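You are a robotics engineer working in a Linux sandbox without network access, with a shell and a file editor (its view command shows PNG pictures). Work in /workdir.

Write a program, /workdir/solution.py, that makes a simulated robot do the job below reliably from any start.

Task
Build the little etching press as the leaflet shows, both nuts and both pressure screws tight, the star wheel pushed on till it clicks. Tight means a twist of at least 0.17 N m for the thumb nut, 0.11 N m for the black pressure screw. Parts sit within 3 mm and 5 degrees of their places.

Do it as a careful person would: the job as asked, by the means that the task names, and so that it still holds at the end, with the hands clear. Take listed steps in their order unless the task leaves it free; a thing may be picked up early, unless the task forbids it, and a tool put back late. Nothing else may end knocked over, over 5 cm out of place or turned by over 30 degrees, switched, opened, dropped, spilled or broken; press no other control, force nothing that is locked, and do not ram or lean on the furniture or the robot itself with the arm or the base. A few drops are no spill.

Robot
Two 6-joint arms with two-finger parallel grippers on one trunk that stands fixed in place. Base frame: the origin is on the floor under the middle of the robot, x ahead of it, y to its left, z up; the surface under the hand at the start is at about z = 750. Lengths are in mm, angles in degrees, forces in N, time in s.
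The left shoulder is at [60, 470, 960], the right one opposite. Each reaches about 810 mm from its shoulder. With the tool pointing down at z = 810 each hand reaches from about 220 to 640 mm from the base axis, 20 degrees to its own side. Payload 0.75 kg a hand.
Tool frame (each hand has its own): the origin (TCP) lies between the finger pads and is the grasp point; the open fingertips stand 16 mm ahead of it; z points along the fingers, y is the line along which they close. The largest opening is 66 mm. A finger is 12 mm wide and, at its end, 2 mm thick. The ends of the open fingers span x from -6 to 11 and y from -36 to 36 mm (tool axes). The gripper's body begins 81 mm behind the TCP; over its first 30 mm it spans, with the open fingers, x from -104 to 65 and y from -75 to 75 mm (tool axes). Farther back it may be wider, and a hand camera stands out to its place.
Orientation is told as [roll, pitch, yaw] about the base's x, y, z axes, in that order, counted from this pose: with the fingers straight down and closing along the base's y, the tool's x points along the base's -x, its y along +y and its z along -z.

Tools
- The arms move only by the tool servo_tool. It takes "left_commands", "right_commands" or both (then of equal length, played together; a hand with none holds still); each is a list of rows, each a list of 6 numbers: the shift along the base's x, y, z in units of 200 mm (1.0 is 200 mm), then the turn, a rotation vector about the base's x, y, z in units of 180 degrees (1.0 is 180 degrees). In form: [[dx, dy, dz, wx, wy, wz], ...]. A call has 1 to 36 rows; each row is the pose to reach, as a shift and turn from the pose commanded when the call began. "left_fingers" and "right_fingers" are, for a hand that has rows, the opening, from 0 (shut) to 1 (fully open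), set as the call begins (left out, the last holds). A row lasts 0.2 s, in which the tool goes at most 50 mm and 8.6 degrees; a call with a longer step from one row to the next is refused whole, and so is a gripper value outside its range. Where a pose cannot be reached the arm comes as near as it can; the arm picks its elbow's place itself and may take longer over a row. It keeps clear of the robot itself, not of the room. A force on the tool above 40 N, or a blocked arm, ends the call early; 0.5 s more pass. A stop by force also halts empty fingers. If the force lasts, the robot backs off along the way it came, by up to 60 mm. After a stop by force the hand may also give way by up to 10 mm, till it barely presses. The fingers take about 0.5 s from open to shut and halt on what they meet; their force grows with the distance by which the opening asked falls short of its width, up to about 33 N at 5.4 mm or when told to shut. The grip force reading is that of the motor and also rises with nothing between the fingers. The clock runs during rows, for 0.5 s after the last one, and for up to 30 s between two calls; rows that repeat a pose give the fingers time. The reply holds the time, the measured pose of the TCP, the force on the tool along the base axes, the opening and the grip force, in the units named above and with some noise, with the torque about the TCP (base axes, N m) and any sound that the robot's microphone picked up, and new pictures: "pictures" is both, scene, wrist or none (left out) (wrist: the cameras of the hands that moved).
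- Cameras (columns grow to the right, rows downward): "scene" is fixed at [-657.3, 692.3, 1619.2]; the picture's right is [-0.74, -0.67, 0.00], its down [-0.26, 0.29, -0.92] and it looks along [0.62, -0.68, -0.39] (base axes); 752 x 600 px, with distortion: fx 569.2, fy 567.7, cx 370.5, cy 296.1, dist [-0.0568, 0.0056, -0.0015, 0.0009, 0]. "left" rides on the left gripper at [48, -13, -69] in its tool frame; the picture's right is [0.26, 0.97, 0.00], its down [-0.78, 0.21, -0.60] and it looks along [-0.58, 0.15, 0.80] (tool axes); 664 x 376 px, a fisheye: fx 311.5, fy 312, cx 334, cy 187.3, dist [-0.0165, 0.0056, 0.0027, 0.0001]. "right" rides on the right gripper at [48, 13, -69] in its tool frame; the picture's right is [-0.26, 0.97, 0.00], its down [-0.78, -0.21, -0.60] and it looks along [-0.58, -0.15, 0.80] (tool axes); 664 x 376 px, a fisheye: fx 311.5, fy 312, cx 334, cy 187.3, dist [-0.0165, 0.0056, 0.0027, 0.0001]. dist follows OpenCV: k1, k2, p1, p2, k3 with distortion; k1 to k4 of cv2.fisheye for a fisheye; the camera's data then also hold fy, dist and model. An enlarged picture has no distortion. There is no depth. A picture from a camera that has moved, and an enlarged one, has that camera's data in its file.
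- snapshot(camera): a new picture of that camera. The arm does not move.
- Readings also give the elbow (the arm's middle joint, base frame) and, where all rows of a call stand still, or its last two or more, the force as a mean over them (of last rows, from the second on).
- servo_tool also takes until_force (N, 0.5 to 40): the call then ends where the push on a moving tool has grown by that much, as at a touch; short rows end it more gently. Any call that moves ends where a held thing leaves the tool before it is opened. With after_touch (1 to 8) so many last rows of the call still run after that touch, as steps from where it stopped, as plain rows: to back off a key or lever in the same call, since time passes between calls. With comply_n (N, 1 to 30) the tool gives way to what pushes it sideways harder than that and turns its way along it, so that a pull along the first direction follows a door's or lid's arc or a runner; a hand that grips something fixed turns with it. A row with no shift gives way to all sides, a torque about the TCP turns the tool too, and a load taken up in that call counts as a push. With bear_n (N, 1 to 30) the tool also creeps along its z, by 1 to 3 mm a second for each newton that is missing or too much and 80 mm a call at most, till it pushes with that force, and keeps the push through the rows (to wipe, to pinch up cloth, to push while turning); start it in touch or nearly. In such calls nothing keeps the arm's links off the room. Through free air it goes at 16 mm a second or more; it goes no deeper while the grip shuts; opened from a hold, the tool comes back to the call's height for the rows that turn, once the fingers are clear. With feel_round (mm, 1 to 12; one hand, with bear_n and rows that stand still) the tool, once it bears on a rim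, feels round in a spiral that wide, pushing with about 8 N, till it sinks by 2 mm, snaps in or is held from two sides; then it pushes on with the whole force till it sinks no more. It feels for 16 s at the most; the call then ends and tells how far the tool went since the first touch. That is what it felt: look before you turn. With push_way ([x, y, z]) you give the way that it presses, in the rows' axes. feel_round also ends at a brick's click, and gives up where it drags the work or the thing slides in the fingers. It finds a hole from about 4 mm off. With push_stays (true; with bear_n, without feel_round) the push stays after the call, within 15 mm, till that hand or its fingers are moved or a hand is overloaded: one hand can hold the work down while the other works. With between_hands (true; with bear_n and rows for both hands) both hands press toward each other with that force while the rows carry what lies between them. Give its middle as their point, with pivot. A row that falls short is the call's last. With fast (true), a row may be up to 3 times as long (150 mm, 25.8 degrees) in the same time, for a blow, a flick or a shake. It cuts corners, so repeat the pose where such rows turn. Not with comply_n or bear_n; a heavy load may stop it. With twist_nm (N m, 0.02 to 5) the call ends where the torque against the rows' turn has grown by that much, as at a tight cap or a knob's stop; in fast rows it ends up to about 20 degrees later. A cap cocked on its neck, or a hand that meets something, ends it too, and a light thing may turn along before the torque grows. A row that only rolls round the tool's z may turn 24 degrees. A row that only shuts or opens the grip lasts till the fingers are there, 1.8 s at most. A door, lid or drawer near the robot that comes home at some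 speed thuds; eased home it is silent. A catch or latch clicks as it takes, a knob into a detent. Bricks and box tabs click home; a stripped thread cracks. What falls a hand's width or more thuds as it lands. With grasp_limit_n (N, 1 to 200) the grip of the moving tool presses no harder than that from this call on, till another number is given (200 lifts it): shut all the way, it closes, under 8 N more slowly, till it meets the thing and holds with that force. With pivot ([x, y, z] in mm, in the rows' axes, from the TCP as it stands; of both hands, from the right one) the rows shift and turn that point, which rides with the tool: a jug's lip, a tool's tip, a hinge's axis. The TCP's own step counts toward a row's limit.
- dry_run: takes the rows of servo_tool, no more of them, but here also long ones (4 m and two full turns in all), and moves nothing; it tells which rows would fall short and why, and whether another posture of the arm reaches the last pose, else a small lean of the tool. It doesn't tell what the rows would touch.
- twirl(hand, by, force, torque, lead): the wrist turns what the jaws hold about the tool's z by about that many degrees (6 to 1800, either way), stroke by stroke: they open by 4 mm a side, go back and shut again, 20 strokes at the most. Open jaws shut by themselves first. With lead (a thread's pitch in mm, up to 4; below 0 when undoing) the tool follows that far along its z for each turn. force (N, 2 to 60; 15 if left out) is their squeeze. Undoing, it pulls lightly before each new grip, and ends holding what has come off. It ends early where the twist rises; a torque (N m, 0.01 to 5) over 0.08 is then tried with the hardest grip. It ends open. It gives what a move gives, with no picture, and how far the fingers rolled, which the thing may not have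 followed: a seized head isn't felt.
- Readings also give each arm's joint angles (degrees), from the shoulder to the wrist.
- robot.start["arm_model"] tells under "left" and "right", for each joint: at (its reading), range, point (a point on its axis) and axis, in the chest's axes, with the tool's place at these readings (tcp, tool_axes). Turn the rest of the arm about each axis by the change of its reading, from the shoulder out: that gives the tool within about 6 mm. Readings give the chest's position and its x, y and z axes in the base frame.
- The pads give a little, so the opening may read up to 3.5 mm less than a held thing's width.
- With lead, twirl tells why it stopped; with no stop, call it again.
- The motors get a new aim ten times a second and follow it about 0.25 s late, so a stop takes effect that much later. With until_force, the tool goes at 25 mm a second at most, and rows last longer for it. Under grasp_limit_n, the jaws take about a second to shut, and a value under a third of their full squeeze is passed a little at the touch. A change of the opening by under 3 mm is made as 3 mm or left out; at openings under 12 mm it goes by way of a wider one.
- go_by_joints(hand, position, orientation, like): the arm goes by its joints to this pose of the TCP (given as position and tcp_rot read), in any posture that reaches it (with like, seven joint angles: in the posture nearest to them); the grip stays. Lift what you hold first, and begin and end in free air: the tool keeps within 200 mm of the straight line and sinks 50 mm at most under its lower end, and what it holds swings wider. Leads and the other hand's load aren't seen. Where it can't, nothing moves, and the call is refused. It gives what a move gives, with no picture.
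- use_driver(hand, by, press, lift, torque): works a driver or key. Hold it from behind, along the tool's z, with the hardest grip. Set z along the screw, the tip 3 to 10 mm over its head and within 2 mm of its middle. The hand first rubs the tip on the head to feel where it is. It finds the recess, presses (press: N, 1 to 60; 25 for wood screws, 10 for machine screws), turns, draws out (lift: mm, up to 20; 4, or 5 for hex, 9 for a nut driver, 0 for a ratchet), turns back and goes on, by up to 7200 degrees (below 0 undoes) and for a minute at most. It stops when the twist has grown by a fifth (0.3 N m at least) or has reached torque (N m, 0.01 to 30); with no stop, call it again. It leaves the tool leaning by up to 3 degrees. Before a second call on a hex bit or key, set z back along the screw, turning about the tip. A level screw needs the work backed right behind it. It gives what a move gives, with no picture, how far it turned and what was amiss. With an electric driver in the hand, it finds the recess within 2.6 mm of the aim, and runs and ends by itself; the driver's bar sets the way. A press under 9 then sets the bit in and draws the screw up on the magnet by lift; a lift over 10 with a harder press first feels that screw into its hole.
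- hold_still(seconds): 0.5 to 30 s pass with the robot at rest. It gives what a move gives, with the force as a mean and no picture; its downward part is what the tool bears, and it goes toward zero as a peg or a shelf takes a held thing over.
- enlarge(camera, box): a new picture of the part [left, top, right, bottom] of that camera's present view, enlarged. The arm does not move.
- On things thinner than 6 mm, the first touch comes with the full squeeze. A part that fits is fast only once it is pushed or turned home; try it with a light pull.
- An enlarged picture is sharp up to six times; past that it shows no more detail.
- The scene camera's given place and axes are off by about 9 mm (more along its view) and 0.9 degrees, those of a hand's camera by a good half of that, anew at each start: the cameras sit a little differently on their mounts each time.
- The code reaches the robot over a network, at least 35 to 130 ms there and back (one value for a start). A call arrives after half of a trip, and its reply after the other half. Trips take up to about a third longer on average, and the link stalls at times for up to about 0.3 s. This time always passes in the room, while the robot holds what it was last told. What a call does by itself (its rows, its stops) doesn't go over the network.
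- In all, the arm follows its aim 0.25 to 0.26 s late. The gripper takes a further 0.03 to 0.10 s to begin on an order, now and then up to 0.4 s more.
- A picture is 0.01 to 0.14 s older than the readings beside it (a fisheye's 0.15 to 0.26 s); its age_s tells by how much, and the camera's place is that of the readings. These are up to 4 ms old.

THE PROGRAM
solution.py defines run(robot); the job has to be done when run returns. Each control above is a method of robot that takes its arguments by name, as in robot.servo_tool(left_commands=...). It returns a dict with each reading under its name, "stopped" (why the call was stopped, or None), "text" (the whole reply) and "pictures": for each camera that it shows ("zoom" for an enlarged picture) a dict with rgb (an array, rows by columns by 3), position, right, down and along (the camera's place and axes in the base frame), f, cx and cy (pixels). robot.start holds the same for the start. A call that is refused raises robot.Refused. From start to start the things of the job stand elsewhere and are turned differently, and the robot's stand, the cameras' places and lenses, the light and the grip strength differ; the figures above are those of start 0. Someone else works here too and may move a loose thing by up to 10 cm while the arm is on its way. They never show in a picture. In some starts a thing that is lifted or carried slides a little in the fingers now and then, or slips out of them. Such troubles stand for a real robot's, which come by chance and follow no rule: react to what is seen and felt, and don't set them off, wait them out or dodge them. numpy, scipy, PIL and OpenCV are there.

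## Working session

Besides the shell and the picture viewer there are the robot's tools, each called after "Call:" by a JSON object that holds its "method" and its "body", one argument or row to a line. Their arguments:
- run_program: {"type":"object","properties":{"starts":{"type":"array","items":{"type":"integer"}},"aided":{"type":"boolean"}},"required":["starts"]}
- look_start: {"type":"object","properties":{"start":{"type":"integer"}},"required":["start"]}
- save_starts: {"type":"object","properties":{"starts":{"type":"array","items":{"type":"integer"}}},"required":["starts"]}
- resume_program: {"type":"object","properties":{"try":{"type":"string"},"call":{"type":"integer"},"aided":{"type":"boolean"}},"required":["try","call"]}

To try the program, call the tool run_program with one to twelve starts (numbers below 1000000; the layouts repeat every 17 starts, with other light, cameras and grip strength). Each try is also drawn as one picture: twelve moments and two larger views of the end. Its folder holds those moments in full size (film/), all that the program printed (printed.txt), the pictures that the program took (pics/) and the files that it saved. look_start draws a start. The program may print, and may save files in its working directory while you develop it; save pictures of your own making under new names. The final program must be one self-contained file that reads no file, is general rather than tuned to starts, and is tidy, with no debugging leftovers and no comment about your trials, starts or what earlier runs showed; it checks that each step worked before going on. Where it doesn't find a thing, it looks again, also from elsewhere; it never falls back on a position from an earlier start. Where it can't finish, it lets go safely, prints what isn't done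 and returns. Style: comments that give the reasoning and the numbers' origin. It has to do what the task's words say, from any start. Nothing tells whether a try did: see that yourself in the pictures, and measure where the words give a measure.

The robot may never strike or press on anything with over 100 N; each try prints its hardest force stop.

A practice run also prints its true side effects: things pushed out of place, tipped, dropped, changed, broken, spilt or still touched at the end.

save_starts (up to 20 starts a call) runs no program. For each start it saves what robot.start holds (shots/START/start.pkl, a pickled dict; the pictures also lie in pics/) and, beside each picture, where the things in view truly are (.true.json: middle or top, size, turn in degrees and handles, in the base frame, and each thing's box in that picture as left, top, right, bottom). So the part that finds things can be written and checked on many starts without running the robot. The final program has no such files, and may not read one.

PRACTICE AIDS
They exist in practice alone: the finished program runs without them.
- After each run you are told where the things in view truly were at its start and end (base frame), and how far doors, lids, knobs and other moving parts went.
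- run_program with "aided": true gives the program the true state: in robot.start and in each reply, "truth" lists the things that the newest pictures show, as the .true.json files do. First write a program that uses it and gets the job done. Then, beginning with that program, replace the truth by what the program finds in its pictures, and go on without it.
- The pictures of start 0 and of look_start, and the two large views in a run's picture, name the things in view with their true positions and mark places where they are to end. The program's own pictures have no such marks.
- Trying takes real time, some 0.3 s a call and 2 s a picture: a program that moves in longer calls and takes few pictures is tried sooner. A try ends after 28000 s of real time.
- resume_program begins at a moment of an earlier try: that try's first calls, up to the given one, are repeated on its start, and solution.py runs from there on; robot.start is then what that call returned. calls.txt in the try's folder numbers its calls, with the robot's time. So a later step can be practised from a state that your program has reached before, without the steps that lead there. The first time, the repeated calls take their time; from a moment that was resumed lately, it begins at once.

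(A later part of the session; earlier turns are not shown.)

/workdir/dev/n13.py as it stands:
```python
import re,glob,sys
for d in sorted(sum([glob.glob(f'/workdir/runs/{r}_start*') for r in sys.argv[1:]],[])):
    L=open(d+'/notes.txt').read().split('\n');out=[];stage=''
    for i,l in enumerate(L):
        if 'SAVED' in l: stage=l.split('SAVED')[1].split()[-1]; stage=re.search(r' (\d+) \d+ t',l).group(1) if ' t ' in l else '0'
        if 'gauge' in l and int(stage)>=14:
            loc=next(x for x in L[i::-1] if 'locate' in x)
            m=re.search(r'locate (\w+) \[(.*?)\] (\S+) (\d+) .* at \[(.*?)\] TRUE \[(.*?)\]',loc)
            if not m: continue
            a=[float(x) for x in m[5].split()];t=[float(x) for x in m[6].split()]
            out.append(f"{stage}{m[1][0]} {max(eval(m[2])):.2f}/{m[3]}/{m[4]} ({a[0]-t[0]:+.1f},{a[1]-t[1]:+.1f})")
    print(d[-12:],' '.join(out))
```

```bash
cd /workdir/dev; cp -r ../src ../src_054; PYTHONPATH=.:$PYTHONPATH python n13.py 054 2>&1 | tail -30 | cut -c1-200; cat build.py; grep -h "STR " ../runs/054_start12[04]/notes.txt | grep -v None | cut -c1-150
```

```text
054_start119 14b 0.82/0.62/515 (+0.0,+0.4) 14f 0.81/0.75/271 (+0.2,+0.2) 14b 0.80/0.78/451 (+0.0,-0.1) 14f 0.77/0.71/289 (-0.6,+0.2) 18b 0.79/0.57/578 (-0.2,+0.8) 18f 0.80/0.67/207 (+0.2,-0.1) 18b 0.8
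054_start120 14b 0.88/0.79/278 (+0.4,+0.3) 14f 0.67/0.53/234 (+0.8,+0.1) 14b 0.82/0.72/245 (-0.6,-0.0) 14f 0.81/0.77/329 (+0.8,-0.0) 14b 0.86/0.79/274 (-1.1,-0.1) 14f 0.82/0.75/336 (+0.1,+0.0) 18b 0.8
054_start121 14b 0.85/0.78/527 (-0.3,+0.1) 14f 0.60/0.25/273 (+0.4,-0.3) 18b 0.84/0.75/419 (-0.0,+0.1) 18f 0.67/0.64/141 (+0.7,+1.0) 18b 0.86/0.76/261 (-0.3,+0.4) 18f 0.77/0.75/365 (-0.0,-0.4)
054_start122 14b 0.89/0.88/231 (+0.4,-0.2) 14f 0.78/0.73/252 (-0.7,+1.0) 18b 0.84/0.83/414 (+0.3,+1.0) 18f 0.80/0.76/273 (+0.2,+0.2)
054_start123 14b 0.92/0.83/305 (-0.2,+0.2) 14f 0.83/0.68/286 (-0.4,+0.1) 18b 0.90/0.89/268 (-0.5,+1.0) 18f 0.74/0.66/277 (-0.3,-0.3)
054_start124 14b 0.87/0.79/413 (+1.1,+0.8) 14f 0.66/0.54/243 (+0.7,+0.4) 18b 0.78/0.21/520 (+0.6,+0.9) 18f 0.82/0.73/227 (+0.7,+0.7)
054_start125 14b 0.93/0.91/236 (+0.1,-0.1) 14f 0.75/0.66/287 (-0.4,-0.2) 18b 0.88/0.83/447 (+0.6,+0.2) 18f 0.80/0.51/372 (-0.6,+0.8)
054_start126 14b 0.82/0.79/299 (+0.8,-0.7) 14f 0.63/0.34/249 (+0.1,+0.8) 18b 0.86/0.63/392 (+1.0,+1.2) 18f 0.76/0.7/412 (-0.5,+1.0)
054_start127 14b 0.73/0.64/210 (-0.3,+0.4) 14f 0.67/0.57/367 (-0.2,-0.3) 18b 0.75/0.61/424 (-0.0,-0.2) 18f 0.72/0.64/245 (-0.1,-0.4) 18b 0.83/0.78/238 (+0.5,-0.3) 18f 0.66/0.52/288 (-0.2,-0.2)
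054_start128 14b 0.88/0.82/204 (-0.1,+0.2) 14f 0.80/0.78/308 (-0.2,-0.6) 18b 0.81/0.38/617 (-0.2,-0.2) 18f 0.78/0.76/249 (+0.9,+0.3) 18b 0.87/0.78/256 (+0.4,+0.0) 18f 0.75/0.62/369 (+0.4,-0.2) 18b 0.8
054_start129 14b 0.78/0.61/405 (+0.5,+0.9) 14f 0.81/0.73/303 (+0.7,-0.2) 18b 0.88/0.86/606 (+0.1,+0.0) 18f 0.69/0.66/264 (-0.1,+0.6)
054_start130 14b 0.83/0.79/639 (+0.1,+0.7) 14f 0.62/0.47/311 (+0.4,+0.8) 18b 0.84/0.5/618 (+0.5,-0.1) 18f 0.61/0.15/230 (+0.2,+0.6) 18b 0.83/0.73/235 (+0.1,+0.6) 18f 0.79/0.71/447 (+0.0,+0.3)
import sys,glob,re
final='final' in sys.argv
src=''.join(open(f).read() for f in sorted(glob.glob('/workdir/src/[0-9]*.py')))
if final: src=''.join(l for l in src.splitlines(True) if '# DEV' not in l)
open('/workdir/dev/lib.py','w').write(src)
extra=[a for a in sys.argv[1:] if a.endswith('.py')]
if extra: src+='\n'+open(extra[0]).read()
if 'lib' not in sys.argv: open('/workdir/solution.py','w').write(src)
176| STR 34 0.3 False went 21 z 113.64 off [ 1.05 -0.78  1.97] Tz 0.22 23.2
177| STR 35 0.3 False went 21 z 113.33 off [ 0.96 -0.82 -1.52] Tz 0.41 23.2
177| STR 36 0.2 False went 21 z 113.42 off [ 0.26 -0.83 -1.1 ] Tz 0.39 23.2
177| STR 38 0.3 True went 1 z 113.51 off [ 0.66 -0.17 -2.  ] Tz -0.22 23.6
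178| STR 39 0.3 False went 21 z 113.36 off [ 0.45 -0.54 -1.25] Tz 0.19 23.2
178| STR 40 0.2 True went 1 z 113.6 off [ 0.32 -0.37  0.11] Tz -0.2 23.6
185| STR 17 0.3 True went 13 z 113.56 off [1.5  0.24 1.35] Tz 0.07 23.2
186| STR 18 0.3 True went 16 z 113.49 off [ 1.3  -0.09 -0.37] Tz -0.16 23.2
186| STR 19 0.2 False went 21 z 113.65 off [ 2.48  0.09 -0.18] Tz 0.43 23.6
186| STR 21 0.3 False went 20 z 113.57 off [ 0.06  0.07 -1.62] Tz 0.52 23.2
186| STR 22 0.3 False went 21 z 113.6 off [ 0.8  -0.35  1.33] Tz 0.39 23.2
187| STR 23 0.2 True went 1 z 113.56 off [ 0.11 -0.37  0.06] Tz -0.21 23.9
218| STR 25 0.3 True went 2 z 102.5 off [ 1.71 -0.15 -0.73] Tz 0.08 26.4
218| STR 26 0.3 True went 13 z 102.46 off [-1.06 -0.5  -0.62] Tz -0.16 26.0
218| STR 27 0.13 True went 13 z 102.6 off [-0.74 -0.79  1.56] Tz -0.04 26.0
238| STR 17 0.3 True went 1 z 102.44 off [ 0.63 -0.3  -1.07] Tz 0.33 26.4
238| STR 18 0.3 True went 0 z 102.43 off [ 0.35 -0.63 -2.04] Tz -0.21 26.4
238| STR 19 0.13 True went 1 z 102.56 off [ 0.49 -0.7  -1.77] Tz -0.25 26.4
166| STR 34 0.3 False went 21 z 112.99 off [ 0.88  0.01 -1.18] Tz 0.09 23.2
166| STR 35 0.3 False went 21 z 112.91 off [ 0.64 -0.25  0.02] Tz 0.35 23.2
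167| STR 36 0.2 True went 0 z 113.16 off [ 0.69 -0.57  0.63] Tz -0.21 23.6
174| STR 20 0.3 True went 19 z 113.53 off [ 0.66  0.17 -1.52] Tz -0.37 23.2
174| STR 21 0.3 False went 21 z 113.72 off [ 0.5  -0.13 -1.73] Tz 0.29 23.2
174| STR 22 0.2 False went 21 z 113.36 off [-0.4   0.46 -1.62] Tz 0.38 23.2
175| STR 24 0.3 False went 21 z 113.39 off [ 1.42 -0.22 -0.1 ] Tz 0.31 23.2
175| STR 25 0.3 False went 21 z 113.41 off [ 0.34  0.35 -1.91] Tz 0.28 23.6
175| STR 26 0.2 True went 1 z 113.54 off [ 0.08 -0.16  0.74] Tz 0.04 23.6
198| STR 45 0.3 True went 9 z 102.6 off [ 0.16 -0.04 -1.76] Tz -0.27 26.2
198| STR 46 0.3 True went 2 z 102.46 off [ 1.1  -0.27 -0.94] Tz 0.05 25.8
198| STR 47 0.13 True went 1 z 102.27 off [ 0.09  0.06 -1.6 ] Tz -0.3 25.8
213| STR 21 0.3 True went 3 z 102.31 off [1.38 0.02 0.86] Tz -0.05 25.8
213| STR 22 0.3 True went 5 z 102.34 off [ 1.41 -0.16 -0.05] Tz -0.09 25.8
213| STR 23 0.13 True went 5 z 102.34 off [ 0.5  -0.01  1.86] Tz 0.12 25.8
```

View /workdir/runs/054_start123/film.png

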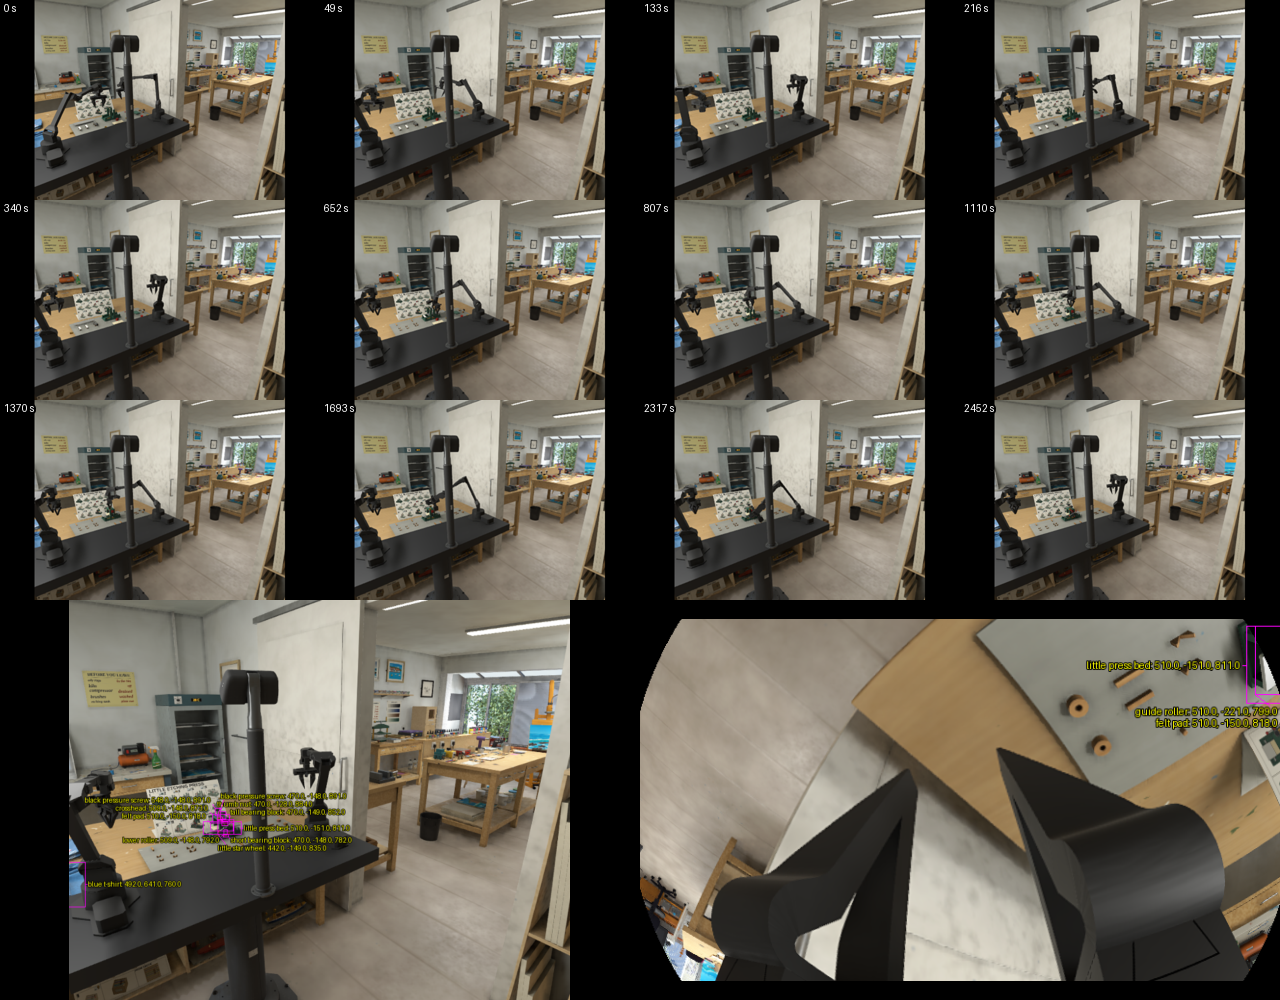

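```bash
cd /workdir; cat dev/x_nut.py | head -60; ls runs | awk -F_ '{print $1}' | uniq -c | tail -30
```

```text
def run(robot):
    import sys;sys.path.insert(0,'/workdir/dev');import devaid
    b=devaid.load(globals(),robot,'/workdir/runs/029_start5/q0.pkl')
    b.track_frame(b.arms[1],True)
    for k,(kind,x,y,z,e,h) in enumerate([(SCREW,CHEEK,0,107,6,102)]):
        shelves=[p.T@pose(5.1*Z) for p in b.parts if p.kind is BUSH]*(kind is SCREW)
        part=install(b,kind,[seat(x,y,z,e,within=(5,9))],shelves)
        note('SAVED',devaid.save(b,'p%d'%k))
        SCREW.squeeze=18
        arm,stroke=screw_down(b,part,h,.15)
        note('SAVED',devaid.save(b,'q%d'%k))
        for F in (25,200,200,200):
            arm.set_fingers(40,grasp_limit_n=F);shut_at(arm,upright(part)@stroke[0],27.5)
            s=twist(arm,part.T@turn(Z,-2*np.arange(1,16))@stroke[0],2.);note('RAMP',F,s,arm.reply[arm.name+'_wrist_torque'])
            swing_back(arm,part,stroke);locate(b,arm,part,2)
        let_go(arm,27.5)
    def fin(bench,arm,plan):
        part=arm.held
        places,goal,entry=line_up(bench,arm,plan)
        if places.home is None:
            insert(arm,goal,entry,Z,7);let_go(arm,part.width);part.T=goal;find_again(bench,arm,part);return False
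        note('SAVED',devaid.save(bench,'star'))
        for out in (29,26,23.5,16,12,8,4,0,-4,-8,-12,-16):
            arm.glide(pose(out*places.way)@goal@inv(part.grip),4,learn=.5*(out>20))
            note('out',out,(inv(bench.frame)@arm.tool()@part.grip)[:3,3],np.array(arm.reply[arm.name+'_wrist_force']))
            if out<13: inspect(bench,arm);note(truth(arm,CROSSHEAD,pose(105*Z)))
        let_go(arm,part.width);locate(bench,arm,part,4)
        return True
    install(b,STAR,STEPS[15][1],finish=fin)
      1 025
      1 026
      1 027
      1 028
      1 029
      1 030
      1 031
      1 032
      1 033
      1 034
      1 035
      1 036
      1 037
      1 038
      1 039
      1 040
      1 041
      6 042
      2 043
     12 044
      8 045
      1 046
     12 047
     12 048
      6 049
     12 050
      1 051
      1 052
      1 053
     12 054
```

```bash
cd /workdir; cat src/05_dev.py src/40_arm.py
```

```text
import pickle, time, os  # DEV
def note(*a):  # DEV
    import numpy  # DEV
    with numpy.printoptions(precision=2, suppress=True, linewidth=200), open('notes.txt', 'a') as f:  # DEV
        print('%.0f|' % time.process_time(), *[round(float(x), 2) if isinstance(x, (float, numpy.floating)) else x for x in a], file=f)  # DEV
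def truth(arm, kind, T):  # DEV
    import sys; sys.path.insert(0, '/workdir/dev'); import devaid  # DEV
    return devaid.truth(arm, kind, T)  # DEV
def keep(*a):  # DEV
    import sys; sys.path.insert(0, '/workdir/dev'); import devaid  # DEV
    return devaid.keep(globals(), *a)  # DEV


# ---------------------------------------------------------------------------------------------
# One arm. Joint angles q: shoulder azimuth, upper arm from the upright, elbow bend, forearm roll,
# wrist bend, tool roll. Link lengths and ranges follow from robot.start["arm_model"].
# ---------------------------------------------------------------------------------------------
UPPER_ARM, FOREARM, TOOL = 305.94, 300., 199.7
OPEN = 66.
DOWN = turn(Y, 180)                 # the tool at roll, pitch and yaw 0
# Some degrees inside the joints' ranges, and off the straight wrist and the stretched elbow, where the
# readings go astray.
LOWEST = np.array([-120, -45, 17, -160, 12, -168])
HIGHEST = np.array([120, 79, 152, 160, 120, 168])
# Friction holds each joint this far short of its aim, and it gives way this far per N m (measured
# by pressing on the board).
PLAY = np.array([.29, .6, .36, .1, .1, .2])
GIVE = np.array([.7, .23, .24, 1.05, .55, 0])
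# How far the arm may differ from what the motors tell: its foot (6), each joint's zero (6) and the
# camera's mount (6). The foot's values also take up the first, rough sight of the frame.
ARM_DOUBT = np.array([40, 40, 20, 1, 1, 8, .01, 1.2, 1.2, 5, 4, 4, 5, 5, 12, .6, .6, .6])


def links(q):
    """The poses of the six links, counted from the shoulder."""
    T, poses = SAME, []
    for j, (axis, reach) in enumerate(((Z, 0), (Y, 0), (Y, UPPER_ARM), (Z, FOREARM), (Y, 0), (Z, 0))):
        T = T @ pose(reach * Z) @ turn(axis, q[..., j])
        poses.append(T)
    return poses


def forward(q):
    return links(q)[-1] @ pose(TOOL * Z)


def inverse(T):
    """Joint angles with the elbow up; where T is too far, the elbow comes out straight."""
    wrist = T[..., :3, 3] - TOOL * T[..., :3, 2]
    far = length(wrist)
    bend = np.arccos(np.clip((far ** 2 - UPPER_ARM ** 2 - FOREARM ** 2) / (2 * UPPER_ARM * FOREARM), -1, 1))
    lean = np.arccos(wrist[..., 2] / far) - np.arctan2(FOREARM * np.sin(bend), UPPER_ARM + FOREARM * np.cos(bend))
    q = np.degrees([np.arctan2(wrist[..., 1], wrist[..., 0]), lean, bend])
    M = turn(Y, -q[1] - q[2]) @ turn(Z, -q[0]) @ T
    rest = [np.arctan2(M[..., 1, 2], M[..., 0, 2]), np.arccos(np.clip(M[..., 2, 2], -1, 1)),
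            np.arctan2(M[..., 2, 1], -M[..., 2, 0])]
    return np.stack([*q, *np.degrees(rest)], -1)


def give(q, loads):
    """Degrees by which each joint gives way to loads: (link, mm along its z, force in the shoulder's axes)."""
    L, torque = links(q), np.zeros(np.shape(q))
    for j, axis in enumerate((2, 1, 1, 2, 1, 2)):
        for link, out, force in loads:
            if link >= j:
                lever = at(L[link], out * Z) - L[j][..., :3, 3]
                torque[..., j] += (np.cross(lever / 1000, force) * L[j][..., :3, axis]).sum(-1)
    return GIVE * torque


def sag(q):
    """How far the links' weights (N, fitted to the arm's droop) draw each joint."""
    return give(q, [(1, .7 * UPPER_ARM, -5.8 * Z), (2, .35 * FOREARM, -2.9 * Z), (3, -.15 * FOREARM, -2.9 * Z),
                    (5, 92, -4.9 * Z)])


def reachable(q, slack=0):
    return ((q > LOWEST - slack) & (q < HIGHEST + slack)).all(-1)


def paced(postures, pace):
    """Rows along a chain of postures, at pace mm or 8 degrees a row, easing in and out."""
    dense = np.vstack([postures[0], *(between(a, b, 1.5)[1:] for a, b in zip(postures, postures[1:]))])
    d = as_step(inv(forward(dense[:-1])) @ forward(dense[1:]))
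    time = np.r_[0, np.cumsum(np.maximum(length(d[:, :3]) / pace, length(d[:, 3:]) / 8) + 1e-9)]
    n = int(time[-1] + 2.2)
    speeds = np.minimum(1, np.minimum(np.arange(n) + 1, np.arange(n, 0, -1) - .5) / 2)
    ticks = np.cumsum(speeds) / speeds.sum() * time[-1]
    return np.stack([np.interp(ticks, time, column) for column in dense.T], 1)


class Trouble(Exception):
    """A step did not go as planned."""


class Hopeless(Exception):
    """No further try would help."""


class Arm:
    """Turns true tool poses into commands and readings into true poses.

    The motors' readings are off by several degrees, but in a steady way: a fixed error of the arm's
    foot, of each joint's zero and of the camera's mount. These are solved from sights of the frame."""

    def __init__(self, robot, name):
        self.robot, self.name, self.heard = robot, name, ''
        start = robot.start
        self.shoulder = pose(np.add(start['arm_model'][name]['point'][1], np.round(start['chest position'])))
        self.read(start)
        self.lens = Picture(start['pictures'][name])
        self.told_mount = inv(self.told) @ self.lens.told
        self.skin = hand_skin(self.told_mount[:3, 3])
        self.told_foot = pose((-500, 0, -760)) @ self.shoulder      # a guess until the frame is found
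        self.sights = []
        self.errors, self.doubt = np.zeros(18), np.diag(ARM_DOUBT ** 2)
        self.aim, self.anchored = self.told, False      # the commanded pose, and whether it is sure
        self.bias, self.side = np.zeros(6), np.zeros(6)
        self.opening, self.held, self.load, self.cast = OPEN, None, 0., np.ones(3)

    def read(self, reply):
        self.reply = reply
        rot = Rotation.from_euler('xyz', reply[self.name + '_tcp_rot'], degrees=True).as_matrix()
        self.told = pose(reply[self.name + '_position'], rot) @ DOWN
        self.q = inverse(inv(self.shoulder) @ self.told)
        self.width = reply[self.name + '_grip_width']
        self.heard += str(reply.get('heard') or '')

    def has_clicked(self):
        return 'snap' in self.heard or 'click' in self.heard

    def call(self, control, **arguments):
        try:
            self.read(getattr(self.robot, control)(**arguments))
        except self.robot.Refused as refusal:
            raise Trouble(f'the {self.name} arm refused: {refusal}')

    # ----- true poses
    def tool(self, q=None, errors=None):
        e = self.errors if errors is None else errors
        return self.told_foot @ step(e[..., :6]) @ forward((self.q if q is None else q) + e[..., 6:12])

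    def mount(self, errors=None):
        return self.told_mount @ step((self.errors if errors is None else errors)[..., 12:])

    def camera(self, q=None, errors=None):
        return self.tool(q, errors) @ self.mount(errors)

    def joints(self, T):
        q = inverse(inv(self.told_foot @ step(self.errors[:6])) @ T)
        return np.where(q[..., 2:3] > 1, q - self.errors[6:12], 0)      # 0 is never reachable

    def camera_slopes(self, q):
        """How the frame's pose in the camera's axes changes with each error, for a stack of postures."""
        nudged = self.camera(q[:, None], self.errors + .01 * np.eye(18))
        return np.swapaxes(as_step(nudged @ inv(self.camera(q))[:, None]), 1, 2) / .01

    def calibrate(self, picture, fit):
        """Takes one more sight of the frame into the estimate of the arm's errors."""
        floor = np.diag(np.square([.1, .1, .1, .03, .03, .03]))        # the readings' rounding
        self.sights.append((picture.q, inv(fit.T) @ picture.camera, np.linalg.inv(np.linalg.inv(fit.weight) + floor)))
        q, cameras, weights = map(np.array, zip(*self.sights))
        prior = np.diag(ARM_DOUBT ** -2.)
        for round_ in range(8):
            miss, J = as_step(cameras @ inv(self.camera(q))), self.camera_slopes(q)
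            odd = np.einsum('ni,nij,nj->n', miss, weights, miss) * (round_ > 2)
            W = weights / (1 + odd / 30)[:, None, None]                # a false sight counts little
            self.doubt = np.linalg.inv(prior + np.einsum('nia,nij,njb->ab', J, W, J))
            self.errors = self.errors + self.doubt @ (np.einsum('nia,nij,nj->a', J, W, miss) - prior @ self.errors)

    # ----- pictures
    def picture(self, data, mask_fingers=True):
        picture = Picture(data)
        picture.q = inverse(inv(self.shoulder) @ picture.told @ inv(self.told_mount))
        picture.camera, picture.cast = self.camera(picture.q), self.cast
        if mask_fingers:
            mask = np.zeros(picture.rgb.shape[:2], np.uint8)
            for piece in finger_pieces(self.width):
                P = at(inv(self.mount()), skin([piece], 8))
                uv = picture.project(P[P[:, 2] > 5])
                cv2.fillConvexPoly(mask, cv2.convexHull(np.clip(uv, -9000, 9000).astype(np.int32)), 1)
            rim = 2 * int(picture.f[0] / 110) + 1       # about 0.7 mm more at the fingertips
            picture.fingers = cv2.dilate(mask, np.ones((rim, rim))) > 0
        return picture

    def snapshot(self):
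        return self.picture(self.robot.snapshot(camera=self.name)['pictures'][self.name])

    def zoom(self, middle, radius, mask_fingers=True):
        """An enlarged picture of the ball round that point."""
        P = at(inv(self.camera()), middle)
        half = np.clip(self.lens.f[0] * radius / length(P), 32, self.lens.size[1] / 2 - 1)
        uv = np.clip(self.lens.project(P), half, self.lens.size - half)
        reply = self.robot.enlarge(camera=self.name, box=[int(v) for v in (*(uv - half), *(uv + half))])
        return self.picture(reply['pictures']['zoom'], mask_fingers)

    def look(self, shape, T):
        """The sharpest picture that holds all of the shape."""
        middle = at(T, shape.middle)
        if shape.radius + 8 > .5 * length(middle - self.camera()[:3, 3]):
            return self.snapshot()
        return self.zoom(middle, shape.radius + 14)

    # ----- moving
    def yielding(self, q, push):
        """Degrees by which the joints give way when the finger pads push with that force."""
        return give(q, [(5, TOOL + 10, push @ (self.told_foot @ step(self.errors[:6]))[:3, :3])])

    def holding_up(self, q):
        """The joints' aims that hold them at q, against their own weight and the load."""
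        return q - sag(q) + self.yielding(q, self.load * Z)

    def anchor(self):
        """Rows count from the commanded pose, which no reply tells; this makes it known. Free air only."""
        T = self.shoulder @ forward(self.holding_up(self.q))
        rot = Rotation.from_matrix((T @ DOWN)[:3, :3]).as_euler('xyz', degrees=True)
        try:
            self.call('go_by_joints', hand=self.name, position=T[:3, 3].tolist(), orientation=rot.tolist())
        except Trouble:
            return
        self.aim, self.anchored = T, True
        self.bias, self.side = np.zeros(6), np.zeros(6)

    def forget_aim(self):
        """At a stop the commanded pose becomes the measured one, and the arm then sags under it."""
        self.aim, self.anchored = self.shoulder @ forward(self.holding_up(self.q)), False
        self.bias, self.side = np.zeros(6), np.zeros(6)

    def adrift(self):
        """Whether the commanded pose is in doubt. The controller may also shift it without a word, as
        after a grip under load; the joints then rest farther from their aims than their play explains."""
        apart = abs(inverse(inv(self.shoulder) @ self.aim) - self.holding_up(self.q))
        return not self.anchored or (apart > PLAY + .8).any()

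    def aims(self, path, push=None):
        """The commands that take the joints along the path: each leads its joint by the play. For a push
        (a force at the finger pads) it leads further by what the joint gives way under it: an aim
        simply set beyond the work would press mostly sideways, as the arm is far stiffer along its reach."""
        here, side, sides = self.q, self.side, []
        for q in path:
            moves = abs(q - here) > .04
            here, side = np.where(moves, q, here), np.where(moves, np.sign(q - here), side)
            sides.append(side)
        lead = PLAY * np.array(sides)
        if push is not None:
            lead += self.yielding(path, push)
        return self.shoulder @ forward(self.holding_up(path) + self.bias + lead), side

    def rows(self, aims):
        turns = as_step(aims @ inv(self.aim))[:, 3:]
        for before, w in zip(turns, turns[1:]):     # past half a turn, count on instead of jumping back
            w -= 360 * unit(w) * (length(w - before) > 180)
        return np.c_[(aims[:, :3, 3] - self.aim[:3, 3]) / 200, turns / 180].round(6).tolist()

    def send(self, aims, **options):
        self.call('servo_tool', **{self.name + '_commands': self.rows(aims)}, **options)
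        self.aim = aims[-1]
        if self.reply['stopped']:
            self.forget_aim()
            raise Trouble(f"the {self.name} arm was stopped: {self.reply['stopped']}")

    def follow(self, path, rest=3, learn=.5, push=None, **options):
        """Goes along a path of joint angles, one row each, and rests for some rows: the soft joints
        take a second to come to a stand. In free air, the share `learn` of what they then miss is
        added to their aims from there on."""
        aims, self.side = self.aims(np.array([*path] + [path[-1]] * rest), push)
        rows = []
        for a, b in zip([self.aim, *aims], aims):       # taking up the play can make a row too long
            d = as_step(inv(a) @ b)
            n = int(max(length(d[:3]) / 49, length(d[3:]) / 8.5)) + 1
            rows += [a @ step(d * k / n) for k in range(1, n + 1)]
        while rows:
            n = np.argmax(np.r_[length(np.array(self.rows(np.array(rows[:36])))[:, 3:]) > .9, True])
            self.send(np.array(rows[:n]), **options)
            rows = rows[n:]
        self.bias = self.bias + learn * np.clip(path[-1] - self.q, -1.5, 1.5)

    def trace(self, tools, rest=3, learn=.5, **options):
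        """Goes through these tool poses, one row each."""
        path = self.joints(tools)
        if not reachable(path, 4).all() or abs(np.diff([self.q, *path], axis=0)).max() > 45:
            raise Trouble(f'the {self.name} arm cannot reach that far')
        self.follow(path, rest, learn, **options)

    def glide(self, T, pace=6., rest=3, learn=.5, **options):
        """A slow move in a straight line, at pace mm a row."""
        here = self.tool()
        d = as_step(inv(here) @ T)
        n = int(max(length(d[:3]) / pace, length(d[3:]) / 4)) + 1
        self.trace(here @ step(np.outer(np.arange(1, n + 1) / n, d)), rest, learn, **options)

    def set_fingers(self, opening, **options):
        self.opening = opening
        self.send(self.aim[None], **{self.name + '_fingers': float(np.clip(opening / OPEN, 0, 1))}, **options)
```

```bash
cd /workdir; cat src/10_geometry.py src/20_pictures.py
```

```text
from contextlib import suppress

import numpy as np
import cv2
from scipy.ndimage import gaussian_filter1d
from scipy.spatial import ConvexHull
from scipy.spatial.transform import Rotation

cv2.setNumThreads(1)

# ---------------------------------------------------------------------------------------------
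# Poses are 4 x 4 matrices, in mm and degrees; most helpers also take stacks of them.
# ---------------------------------------------------------------------------------------------
X, Y, Z = np.eye(3)
SAME = np.eye(4)


def length(v):
    return np.linalg.norm(v, axis=-1)


def unit(v):
    v = np.asarray(v, float)
    return v / np.maximum(length(v), 1e-12)[..., None]


def pose(p=(0, 0, 0), R=np.eye(3)):
    p, R = np.asarray(p, float), np.asarray(R, float)
    T = np.zeros(np.broadcast_shapes(p.shape[:-1], R.shape[:-2]) + (4, 4))
    T[..., :3, :3], T[..., :3, 3], T[..., 3, 3] = R, p, 1
    return T


def turn(axis, degrees):
    K = np.cross(np.eye(3), unit(axis)[..., None, :])
    a = np.radians(degrees)[..., None, None]
    return pose(R=np.eye(3) + np.sin(a) * K + (1 - np.cos(a)) * K @ K)


def inv(T):
    R = np.swapaxes(T[..., :3, :3], -1, -2)
    return pose(-(R @ T[..., :3, 3:])[..., 0], R)


def at(T, P):
    """The points P, given in the axes of T."""
    P = np.asarray(P, float)
    if P.ndim == 1:
        return T[..., :3, :3] @ P + T[..., :3, 3]
    return P @ np.swapaxes(T[..., :3, :3], -1, -2) + T[..., None, :3, 3]


def step(x):
    """The pose of six numbers: a shift and a rotation vector."""
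    x = np.asarray(x, float)
    return pose(x[..., :3]) @ turn(x[..., 3:], length(x[..., 3:]))


def as_step(T):
    w = Rotation.from_matrix(T[..., :3, :3].reshape(-1, 3, 3)).as_rotvec(degrees=True)
    return np.concatenate([T[..., :3, 3], w.reshape(T.shape[:-2] + (3,))], -1)


def angle(a, b):
    return np.degrees(np.arccos(np.clip((unit(a) * unit(b)).sum(-1), -1, 1)))


def levelled(T, z):
    """The pose laid flat at that height."""
    return pose((*T[:2, 3], z)) @ turn(Z, np.degrees(np.arctan2(T[1, 0], T[0, 0])))


def grid(xs, ys, zs):
    return [(x, y, z) for x in xs for y in ys for z in zs]


def between(a, b, pitch):
    """Points from a to b, both included, at most pitch apart."""
    a, b = np.asarray(a, float), np.asarray(b, float)
    return np.linspace(a, b, int(length(b - a) / pitch) + 2)


# ---------------------------------------------------------------------------------------------
# Solid models, built of convex pieces.
# ---------------------------------------------------------------------------------------------
def loft(bottom, top):
    """The corners and edges of the solid between two outlines."""
    n = len(bottom)
    edges = [e for i in range(n) for e in ((i, (i + 1) % n), (n + i, n + (i + 1) % n), (i, n + i))]
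    return np.vstack([bottom, top]).astype(float), edges


def prism(outline, axis, lo, hi):
    outline = np.array(outline, float)
    return loft(np.insert(outline, axis, lo, 1), np.insert(outline, axis, hi, 1))


def box(x0, x1, y0, y1, z0, z1):
    return prism([(x0, y0), (x1, y0), (x1, y1), (x0, y1)], 2, z0, z1)


def lathe(profile, T=SAME):
    """The cones of a turned part from its (z, radius) profile."""
    return [(T, *a, *b) for a, b in zip(profile, profile[1:]) if b[0] > a[0]]


def circle(centre, r, n, T=SAME):
    a = np.arange(n) * 2 * np.pi / n
    out = np.c_[np.cos(a), np.sin(a), 0 * a]
    return at(T, centre + r * out), np.cross(Z, out) @ T[:3, :3].T


class Shape:
    """A solid that can tell what it hides and which of its edges an eye sees. Its edge points lie
    `pitch` mm apart; on a knurled part the true edges wave round them by `rough` mm."""
    SKEW = np.array([.36, .48, .8])     # any direction that no edge has

    def __init__(self, prisms=(), cones=(), balls=(), rings=(), lines=(), pitch=1.0, rough=0.):
        self.cones, self.balls, self.pitch, self.rough = cones, balls, pitch, rough
        self.bodies = [V for V, _ in prisms]
        self.bodies += [np.vstack([circle(z0 * Z, r0, 16, T)[0], circle(z1 * Z, r1, 16, T)[0]])
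                        for T, z0, r0, z1, r1 in cones]
        self.bodies += [np.vstack([circle(c + r * np.sin(a) * Z, r * np.cos(a), 8)[0]
                                   for a in (-1.2, -.45, .45, 1.2)]) for c, r in balls]
        self.corners = np.vstack(self.bodies)
        self.middle = (self.corners.min(0) + self.corners.max(0)) / 2
        self.radius = length(self.corners - self.middle).max()
        planes = [np.unique(ConvexHull(V).equations.round(6), axis=0) for V in self.bodies]
        self.planes = np.vstack(planes).astype(np.float32)
        self.first = np.cumsum([0] + [len(p) for p in planes[:-1]])

        pieces = [self.line(V[i], V[j]) for V, edges in prisms for i, j in edges]
        if pieces:
            # Where two pieces meet flush, half or all of a small ring round the seam is solid: no edge.
            P, D = map(np.vstack, zip(*pieces))
            u = unit(np.cross(D, self.SKEW))
            solid = sum(self.holds(P + .15 * (np.cos(a) * u + np.sin(a) * np.cross(D, u))).astype(int)
                        for a in np.arange(24) * np.pi / 12 + .05)
            keep = (np.abs(solid - 12) > 1) & (solid < 23)
            pieces = [(P[keep], D[keep])]
        pieces += [self.line(*np.array(ends, float)) for ends in lines]
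        rims = {(id(T), z, r): (z * Z, r, T) for T, z0, r0, z1, r1 in cones for z, r in ((z0, r0), (z1, r1))}
        for centre, r, T in list(rims.values()) + [(np.array(c, float), r, SAME) for c, r in rings]:
            pieces.append(circle(centre, r, max(int(2 * np.pi * r / pitch), 12), T))
        self.P, self.D = map(np.vstack, zip(*pieces))
        self.sketches = {}

    def line(self, a, b):
        n = max(int(round(length(b - a) / self.pitch)), 1)
        return a + np.outer((np.arange(n) + .5) / n, b - a), np.tile(unit(b - a), (n, 1))

    def holds(self, P, grow=0.):
        heights = P.astype(np.float32) @ self.planes[:, :3].T + self.planes[:, 3]
        return (np.maximum.reduceat(heights, self.first, axis=1) < grow).any(1)

    def hides(self, P, eye, grow=-.08):
        """Which lines of sight from the eye to the points P pass through the solid."""
        normals, offsets = self.planes[:, :3], self.planes[:, 3] - np.float32(grow)
        s, e = P.astype(np.float32) @ normals.T + offsets, normals @ eye.astype(np.float32) + offsets
        with np.errstate(divide='ignore', invalid='ignore'):
            t = s / (s - e)
        enter = np.maximum.reduceat(np.where(s > 0, np.where(e > 0, 2, t), 0), self.first, axis=1)
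        leave = np.minimum.reduceat(np.where((s <= 0) & (e > 0), t, 1), self.first, axis=1)
        return (enter < leave).any(1)

    def edges(self, eye):
        """Points and directions of the edges and outlines that the eye sees."""
        pieces = [(self.P, self.D)]
        for T, z0, r0, z1, r1 in self.cones:
            e = at(inv(T), eye)
            c = (r0 + (r1 - r0) / (z1 - z0) * (e[2] - z0)) / max(np.hypot(e[0], e[1]), 1e-6)
            if abs(c) < .98:
                for a in np.arctan2(e[1], e[0]) + np.arccos(c) * np.array([1, -1]):
                    out = np.array([np.cos(a), np.sin(a), 0])
                    pieces.append(self.line(*at(T, [r0 * out + z0 * Z, r1 * out + z1 * Z])))
        for c, r in self.balls:
            w, k = unit(eye - c), r / length(eye - c)
            u = unit(np.cross(w, self.SKEW))
            pieces.append(circle(r * k * Z, r * np.sqrt(1 - k * k), 24, pose(c, np.c_[u, np.cross(w, u), w])))
        P, D = map(np.vstack, zip(*pieces))
        seen = ~self.hides(P, eye)
        return P[seen], D[seen]

    def sketch(self, eye):
        """Some 70 of those edge points, kept for directions about 12 degrees apart: for quick searches."""
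        key = tuple(np.round(unit(eye - self.middle) * 5).astype(int))
        if key not in self.sketches:
            P, D = self.edges(self.middle + 250 * unit(np.array(key) + .1))
            pick = np.linspace(0, len(P) - 1, 70).astype(int)
            self.sketches[key] = P[pick], D[pick]
        return self.sketches[key]


# ---------------------------------------------------------------------------------------------
# Pictures, and fitting a model's edges to them.
# ---------------------------------------------------------------------------------------------
class Picture:
    """A hand camera's picture. Whoever takes it adds q (the joints) and camera (its pose)."""

    def __init__(self, data):
        self.rgb = np.asarray(data['rgb'])
        self.size = np.array(self.rgb.shape[1::-1])
        self.f = np.array([data['f'], data.get('fy', data['f'])])
        self.centre = np.array([data['cx'], data['cy']]) - .5       # pixel middles lie at halves
        self.bend = np.r_[data['dist'][3::-1], 1] if data.get('model') == 'fisheye' else None
        U, _, Vt = np.linalg.svd(np.c_[data['right'], data['down'], data['along']])
        self.told = pose(data['position'], U @ Vt)
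        self.q = self.camera = self.fingers = None
        self.cast, self.kept = np.ones(3), {}

    def project(self, P):
        """Pixels of points given in the camera's axes."""
        if self.bend is None:
            return self.centre + self.f * P[..., :2] / np.maximum(P[..., 2:], 1e-3)
        r = np.maximum(length(P[..., :2]), 1e-9)
        a = np.minimum(np.arctan2(r, P[..., 2]), 1.5)
        return self.centre + self.f * P[..., :2] * (a * np.polyval(self.bend, a * a) / r)[..., None]

    def rays(self, uv):
        m = (np.asarray(uv, float) - self.centre) / self.f
        if self.bend is None:
            return unit(np.concatenate([m, np.ones_like(m[..., :1])], -1))
        a = d = np.maximum(length(m), 1e-9)[..., None]
        for _ in range(6):
            a = d / np.polyval(self.bend, a * a)
        return np.concatenate([m / d * np.sin(a), np.cos(a)], -1)

    def pixels(self, P):
        return self.project(at(inv(self.camera), P))

    def on_plane(self, uv, z):
        """Where the pixels' rays meet the level z."""
        eye, rays = self.camera[:3, 3], self.rays(uv) @ self.camera[:3, :3].T
        return eye + rays * ((z - eye[2]) / np.minimum(rays[..., 2], -.05))[..., None]

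    def shows(self, uv, margin=4):
        """Which pixels lie in the picture and are not behind the hand's own fingers."""
        inside = (uv > margin).all(-1) & (uv < self.size - 1 - margin).all(-1)
        if self.fingers is None:
            return inside
        return inside & ~self.sample(self.fingers, uv)

    def sample(self, layer, uv):
        u, v = np.moveaxis(np.clip(uv + .5, 0, self.size - 1).astype(int), -1, 0)
        return layer[v, u]

    def blurred(self, scale):
        if scale not in self.kept:
            self.kept[scale] = cv2.GaussianBlur(self.rgb.astype(np.float32), (0, 0), .6 * scale)
        return self.kept[scale]

    def colour(self, name):
        """A mask of the pixels of that colour, with the camera's cast taken out. The table has hue 33
        at saturation 0.4, the bushes 30 at 0.45, brass 41 to 45 at 0.65."""
        if name not in self.kept:
            hue, saturation, value = cv2.split(cv2.cvtColor(self.blurred(1) / np.float32(255 * self.cast),
                                                            cv2.COLOR_RGB2HSV))
            bright = np.percentile(value[::4, ::4], 80)
            lit = value > .12 * bright
            mask = {'green': lambda: (abs(hue - 150) < 40) & (saturation > .2) & lit,
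                    'red': lambda: (abs(hue - 182) > 164) & (saturation > .45) & lit,
                    'brass': lambda: (abs(hue - 49) < 13) & (saturation > .5) & lit,
                    'wood': lambda: (abs(hue - 28) < 9) & (saturation > .33) & lit,
                    'black': lambda: (value < .45 * bright) & ((saturation < .3) | ~lit),
                    'pale': lambda: saturation < .3}[name]()
            self.kept[name] = mask if self.fingers is None else mask & ~self.fingers
        return self.kept[name]

    def edge_maps(self, scale):
        """For eight directions, how clear an edge of that direction lies within a pixel; the picture
        is shrunk by scale. Edges across the direction count against it, so that clutter scores low."""
        if ('edges', scale) not in self.kept:
            small = cv2.resize(self.rgb, None, fx=1 / scale, fy=1 / scale, interpolation=cv2.INTER_AREA)
            small = cv2.GaussianBlur(small.astype(np.float32), (0, 0), .6)
            gx, gy = (cv2.Sobel(small, -1, *order, scale=1 / 8) for order in ((1, 0), (0, 1)))
            xx, yy, xy = (gx * gx).sum(2), (gy * gy).sum(2), (gx * gy).sum(2)
            contrast = (xx + yy) / (small.mean(2) + 25) ** 2
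            strength = contrast / (contrast + .05 ** 2)
            twice = np.arctan2(2 * xy, xx - yy)
            if self.fingers is not None:
                strength *= cv2.resize(self.fingers.astype(np.uint8), small.shape[1::-1]) == 0
            maps = np.array([cv2.dilate(strength * np.maximum(np.cos(twice - k * np.pi / 4), 0) ** 3,
                                        np.ones((3, 3))) for k in range(8)])
            self.kept['edges', scale] = (maps - .3 * np.roll(maps, 4, 0)).astype(np.float16)
        return self.kept['edges', scale]

    def edges_across(self, uv, normal, reach):
        """Where the picture has edges along each normal within reach pixels, and how clear (0 to 1)."""
        scale = max(1, int(reach / 8))
        n = int(np.ceil(reach / scale)) + 3
        d, along = np.arange(-n, n + 1) * scale, normal[:, ::-1] * [1, -1]
        profile = 0
        for t in (-3, -1.5, 0, 1.5, 3):
            m = (uv[:, None] + t * scale ** .5 * along[:, None] + d[:, None] * normal[:, None]).astype(np.float32)
            profile += cv2.remap(self.blurred(scale), m[..., 0], m[..., 1], cv2.INTER_LINEAR,
                                 borderMode=cv2.BORDER_REPLICATE) / 5
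        slope = length(gaussian_filter1d(profile, .8, axis=1, order=1))
        a, b, c = slope[:, 2:-4], slope[:, 3:-3], slope[:, 4:-2]
        peak = (b > a) & (b >= c)
        where = d[3:-3] + scale * np.where(peak, .5 * (a - c) / np.minimum(a - 2 * b + c, -1e-9), 0)
        contrast = (b / (profile[:, 3:-3].mean(2) + 25)) ** 2
        return where, np.where(peak, contrast / (contrast + .03 ** 2), 0)


NUDGES = step(np.eye(6) * .01)


def seen_edges(shape, T, picture, blockers=()):
    """The model's edge points that the picture should show, their pixels and the edges' normals there."""
    Tc = inv(picture.camera) @ T
    P, D = shape.edges(inv(Tc)[:3, 3])
    uv = picture.project(at(Tc, P))
    along = picture.project(at(Tc, P + D)) - uv
    seen = picture.shows(uv) & (length(along) > .25 * picture.f[0] / length(at(Tc, P)))
    for other, place in blockers:
        if seen.any():
            seen[seen] = ~other.hides(at(inv(place) @ T, P[seen]), at(inv(place), picture.camera[:3, 3]))
    return P[seen], uv[seen], unit(along[seen])[:, ::-1] * [1, -1]


class Fit:
    """The pose T near the given one at which the model's edges lie on those of the picture.

    doubt holds the standard deviations of the expected pose (shift of its middle, turn), along `axes`.
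    The search begins `span` mm to both sides of each edge and narrows to 3 pixels. score is the mean
    clearness of the edges found within about a pixel: over 0.5 for the right thing, about 0.3 for
    anything else. evidence also counts their length, to choose between models; weakest is the score
    of the side that shows least."""

    def __init__(self, shape, T, picture, doubt, span, blockers=(), expected=None, axes=SAME):
        self.T, self.score, self.count, self.evidence, self.weakest = T, 0, 0, 0, 0
        self.points, self.scores = np.zeros((0, 3)), np.zeros(0)
        expected = T if expected is None else expected
        R = (inv(axes) @ expected)[:3, :3]
        A = np.block([[R, R @ np.cross(np.eye(3), np.radians(shape.middle)).T], [0 * R, R]]) / np.c_[doubt]
        self.weight = prior = A.T @ A
        per_mm = picture.f[0] / length(at(T, shape.middle) - picture.camera[:3, 3])
        near = np.hypot(1.2, shape.rough * per_mm)
        widest = np.clip(span * per_mm / near, 3.3, 40)
        for reach in near * np.geomspace(widest, 2.5, int(np.log(widest / 2.5) / .4) + 2):
            P, uv, normal = seen_edges(shape, self.T, picture, blockers)
            if not len(P):
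                return
            J = ((picture.project(at(inv(picture.camera) @ self.T @ NUDGES, P)) - uv) * normal).sum(2).T / .01
            where, clear = picture.edges_across(uv, normal, reach)
            off, x, i = as_step(inv(expected) @ self.T), np.zeros(6), np.arange(len(J))
            for spread in reach * np.array([.7, .6, .5, .42, .35, .3, .3]):
                pull = clear * np.exp(-.5 * ((where - (J @ x)[:, None]) / spread) ** 2)
                best = pull.argmax(1)
                weighted = J.T * pull[i, best] / (2 * spread) ** 2
                self.weight = prior + weighted @ J
                x = np.linalg.solve(self.weight, weighted @ where[i, best] - prior @ off)
            self.T = self.T @ step(x)
        scores = (clear * np.exp(-.5 * ((where - (J @ x)[:, None]) / near) ** 2)).max(1)
        self.points, self.scores, self.score, self.count = P, scores, scores.mean(), len(J)
        self.evidence = (self.score - .3) * self.count * shape.pitch
        out = normal * np.sign(((uv - uv.mean(0)) * normal).sum(1))[:, None]
        sides = circle(0, 1, 12)[0][:, :2] @ out.T > .87
        self.weakest = min((scores[side].mean() for side in sides if side.mean() > .06), default=0)

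    def beyond(self, direction, distance, least):
        """The score of the edges that lie farther along that direction of the model, where the picture
        should show at least so many of their points."""
        scores = self.scores[self.points @ direction > distance]
        return scores.sum() / max(len(scores), least)


def polish(shape, fit, picture, doubt, blockers=(), expected=None, axes=SAME):
    """Bevels give a part parallel edges a millimetre apart, and a fit may catch on the wrong ones. So it
    is shaken, most along the line of sight, and begun anew until that no longer helps."""
    random, idle, middle = np.random.default_rng(0), 0, pose(shape.middle)
    while idle < (3 if fit.score > .8 else 12):
        shake = random.normal(size=7)
        sight = unit(at(fit.T, shape.middle) - picture.camera[:3, 3])
        T = pose(2 * shake[6] * sight) @ fit.T @ middle @ step(shake[:6] * np.repeat([.7, 45 / shape.radius], 3)) @ inv(middle)
        other = Fit(shape, T, picture, doubt, 2 + idle % 2, blockers, expected, axes)
        idle = 0 if other.score > fit.score + .01 else idle + 1
        fit = max(fit, other, key=lambda fit: fit.score)
    return fit


def tipped(shape, fit, picture, blockers):
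    """Seen end on, a nut that is tipped by 25 degrees still fits upright at about 0.6, where its true
    pose scores 0.8. So it is tried tipped every way, about its middle and about the face that shows."""
    doubt, eye = [4, 4, 4, 8, 8, 8], at(inv(fit.T), picture.camera[:3, 3])
    pivots = shape.middle, shape.middle * (1 + np.sign(eye[2] - shape.middle[2]))
    starts = [fit.T @ pose(pivot) @ turn(at(turn(Z, heading), X), tilt) @ pose(-pivot)
              for pivot in pivots for heading in range(0, 360, 45) for tilt in (15, 30, 45)]
    fits = sorted((Fit(shape, T, picture, doubt, 2.3, blockers) for T in starts), key=lambda other: -other.score)
    best = max((polish(shape, other, picture, doubt, blockers, other.T) for other in fits[:2]), key=lambda other: other.score)
    return best if best.score > max(.7, fit.score + .06) else fit


def end_score(shape, fit):
    """How clearly the fit of a plate has found one of its two ends."""
    return max(fit.beyond(way, shape.corners[:, 1].max() - 1, 20) for way in (Y, -Y))


def lengthwise(shape, fit, picture, blockers):
    """The long edges of a plate fit wherever it is along them. This seeks the place where an end fits too."""
    fits = [Fit(shape, fit.T @ pose(y * Y), picture, [3, 10, 2, 1, 1, 1], 3, blockers) for y in range(-48, 49, 4)]
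    return max([fit] + [other for other in fits if end_score(shape, other) > .6], key=lambda other: other.evidence)


def slide(shape, poses, picture, within):
    """Slides the sketch of each pose over the picture by up to `within` mm. Gives the best scores and
    the poses, shifted on their level to where they score so, best first."""
    Tc = inv(picture.camera) @ poses
    middle = at(Tc, shape.middle)
    per_mm = picture.f[0] / np.median(length(middle))
    scale = max(1, int(round(shape.radius * per_mm / 24)))
    maps = picture.edge_maps(scale)
    P, D = map(np.array, zip(*[shape.sketch(eye) for eye in inv(Tc)[:, :3, 3]]))
    uv = picture.project(at(Tc, P))
    along = picture.project(at(Tc, P + D)) - uv
    direction = np.round(np.arctan2(-along[..., 0], along[..., 1]) * 8 / np.pi).astype(int) % 8
    n = int(within * per_mm / scale / 2) + 1
    shifts = 2 * (np.indices((2 * n + 1, 2 * n + 1)).reshape(2, -1).T - n)
    spots = np.round((uv + .5) / scale - .5).astype(np.int32)
    scores, best = [], []
    for k, (u, v) in zip(direction, np.swapaxes(spots, 1, 2)):
        score = maps[k, np.clip(v + shifts[:, 1:], 0, maps.shape[1] - 1),
                     np.clip(u + shifts[:, :1], 0, maps.shape[2] - 1)].mean(1, dtype=np.float32)
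        scores.append(score.max())
        best.append(shifts[score.argmax()])
    middles, order = at(poses, shape.middle), np.argsort(scores)[::-1]
    found = picture.on_plane(picture.project(middle) + scale * np.array(best), middles[:, 2])
    return np.array(scores)[order], (pose(found - middles) @ poses)[order]
```

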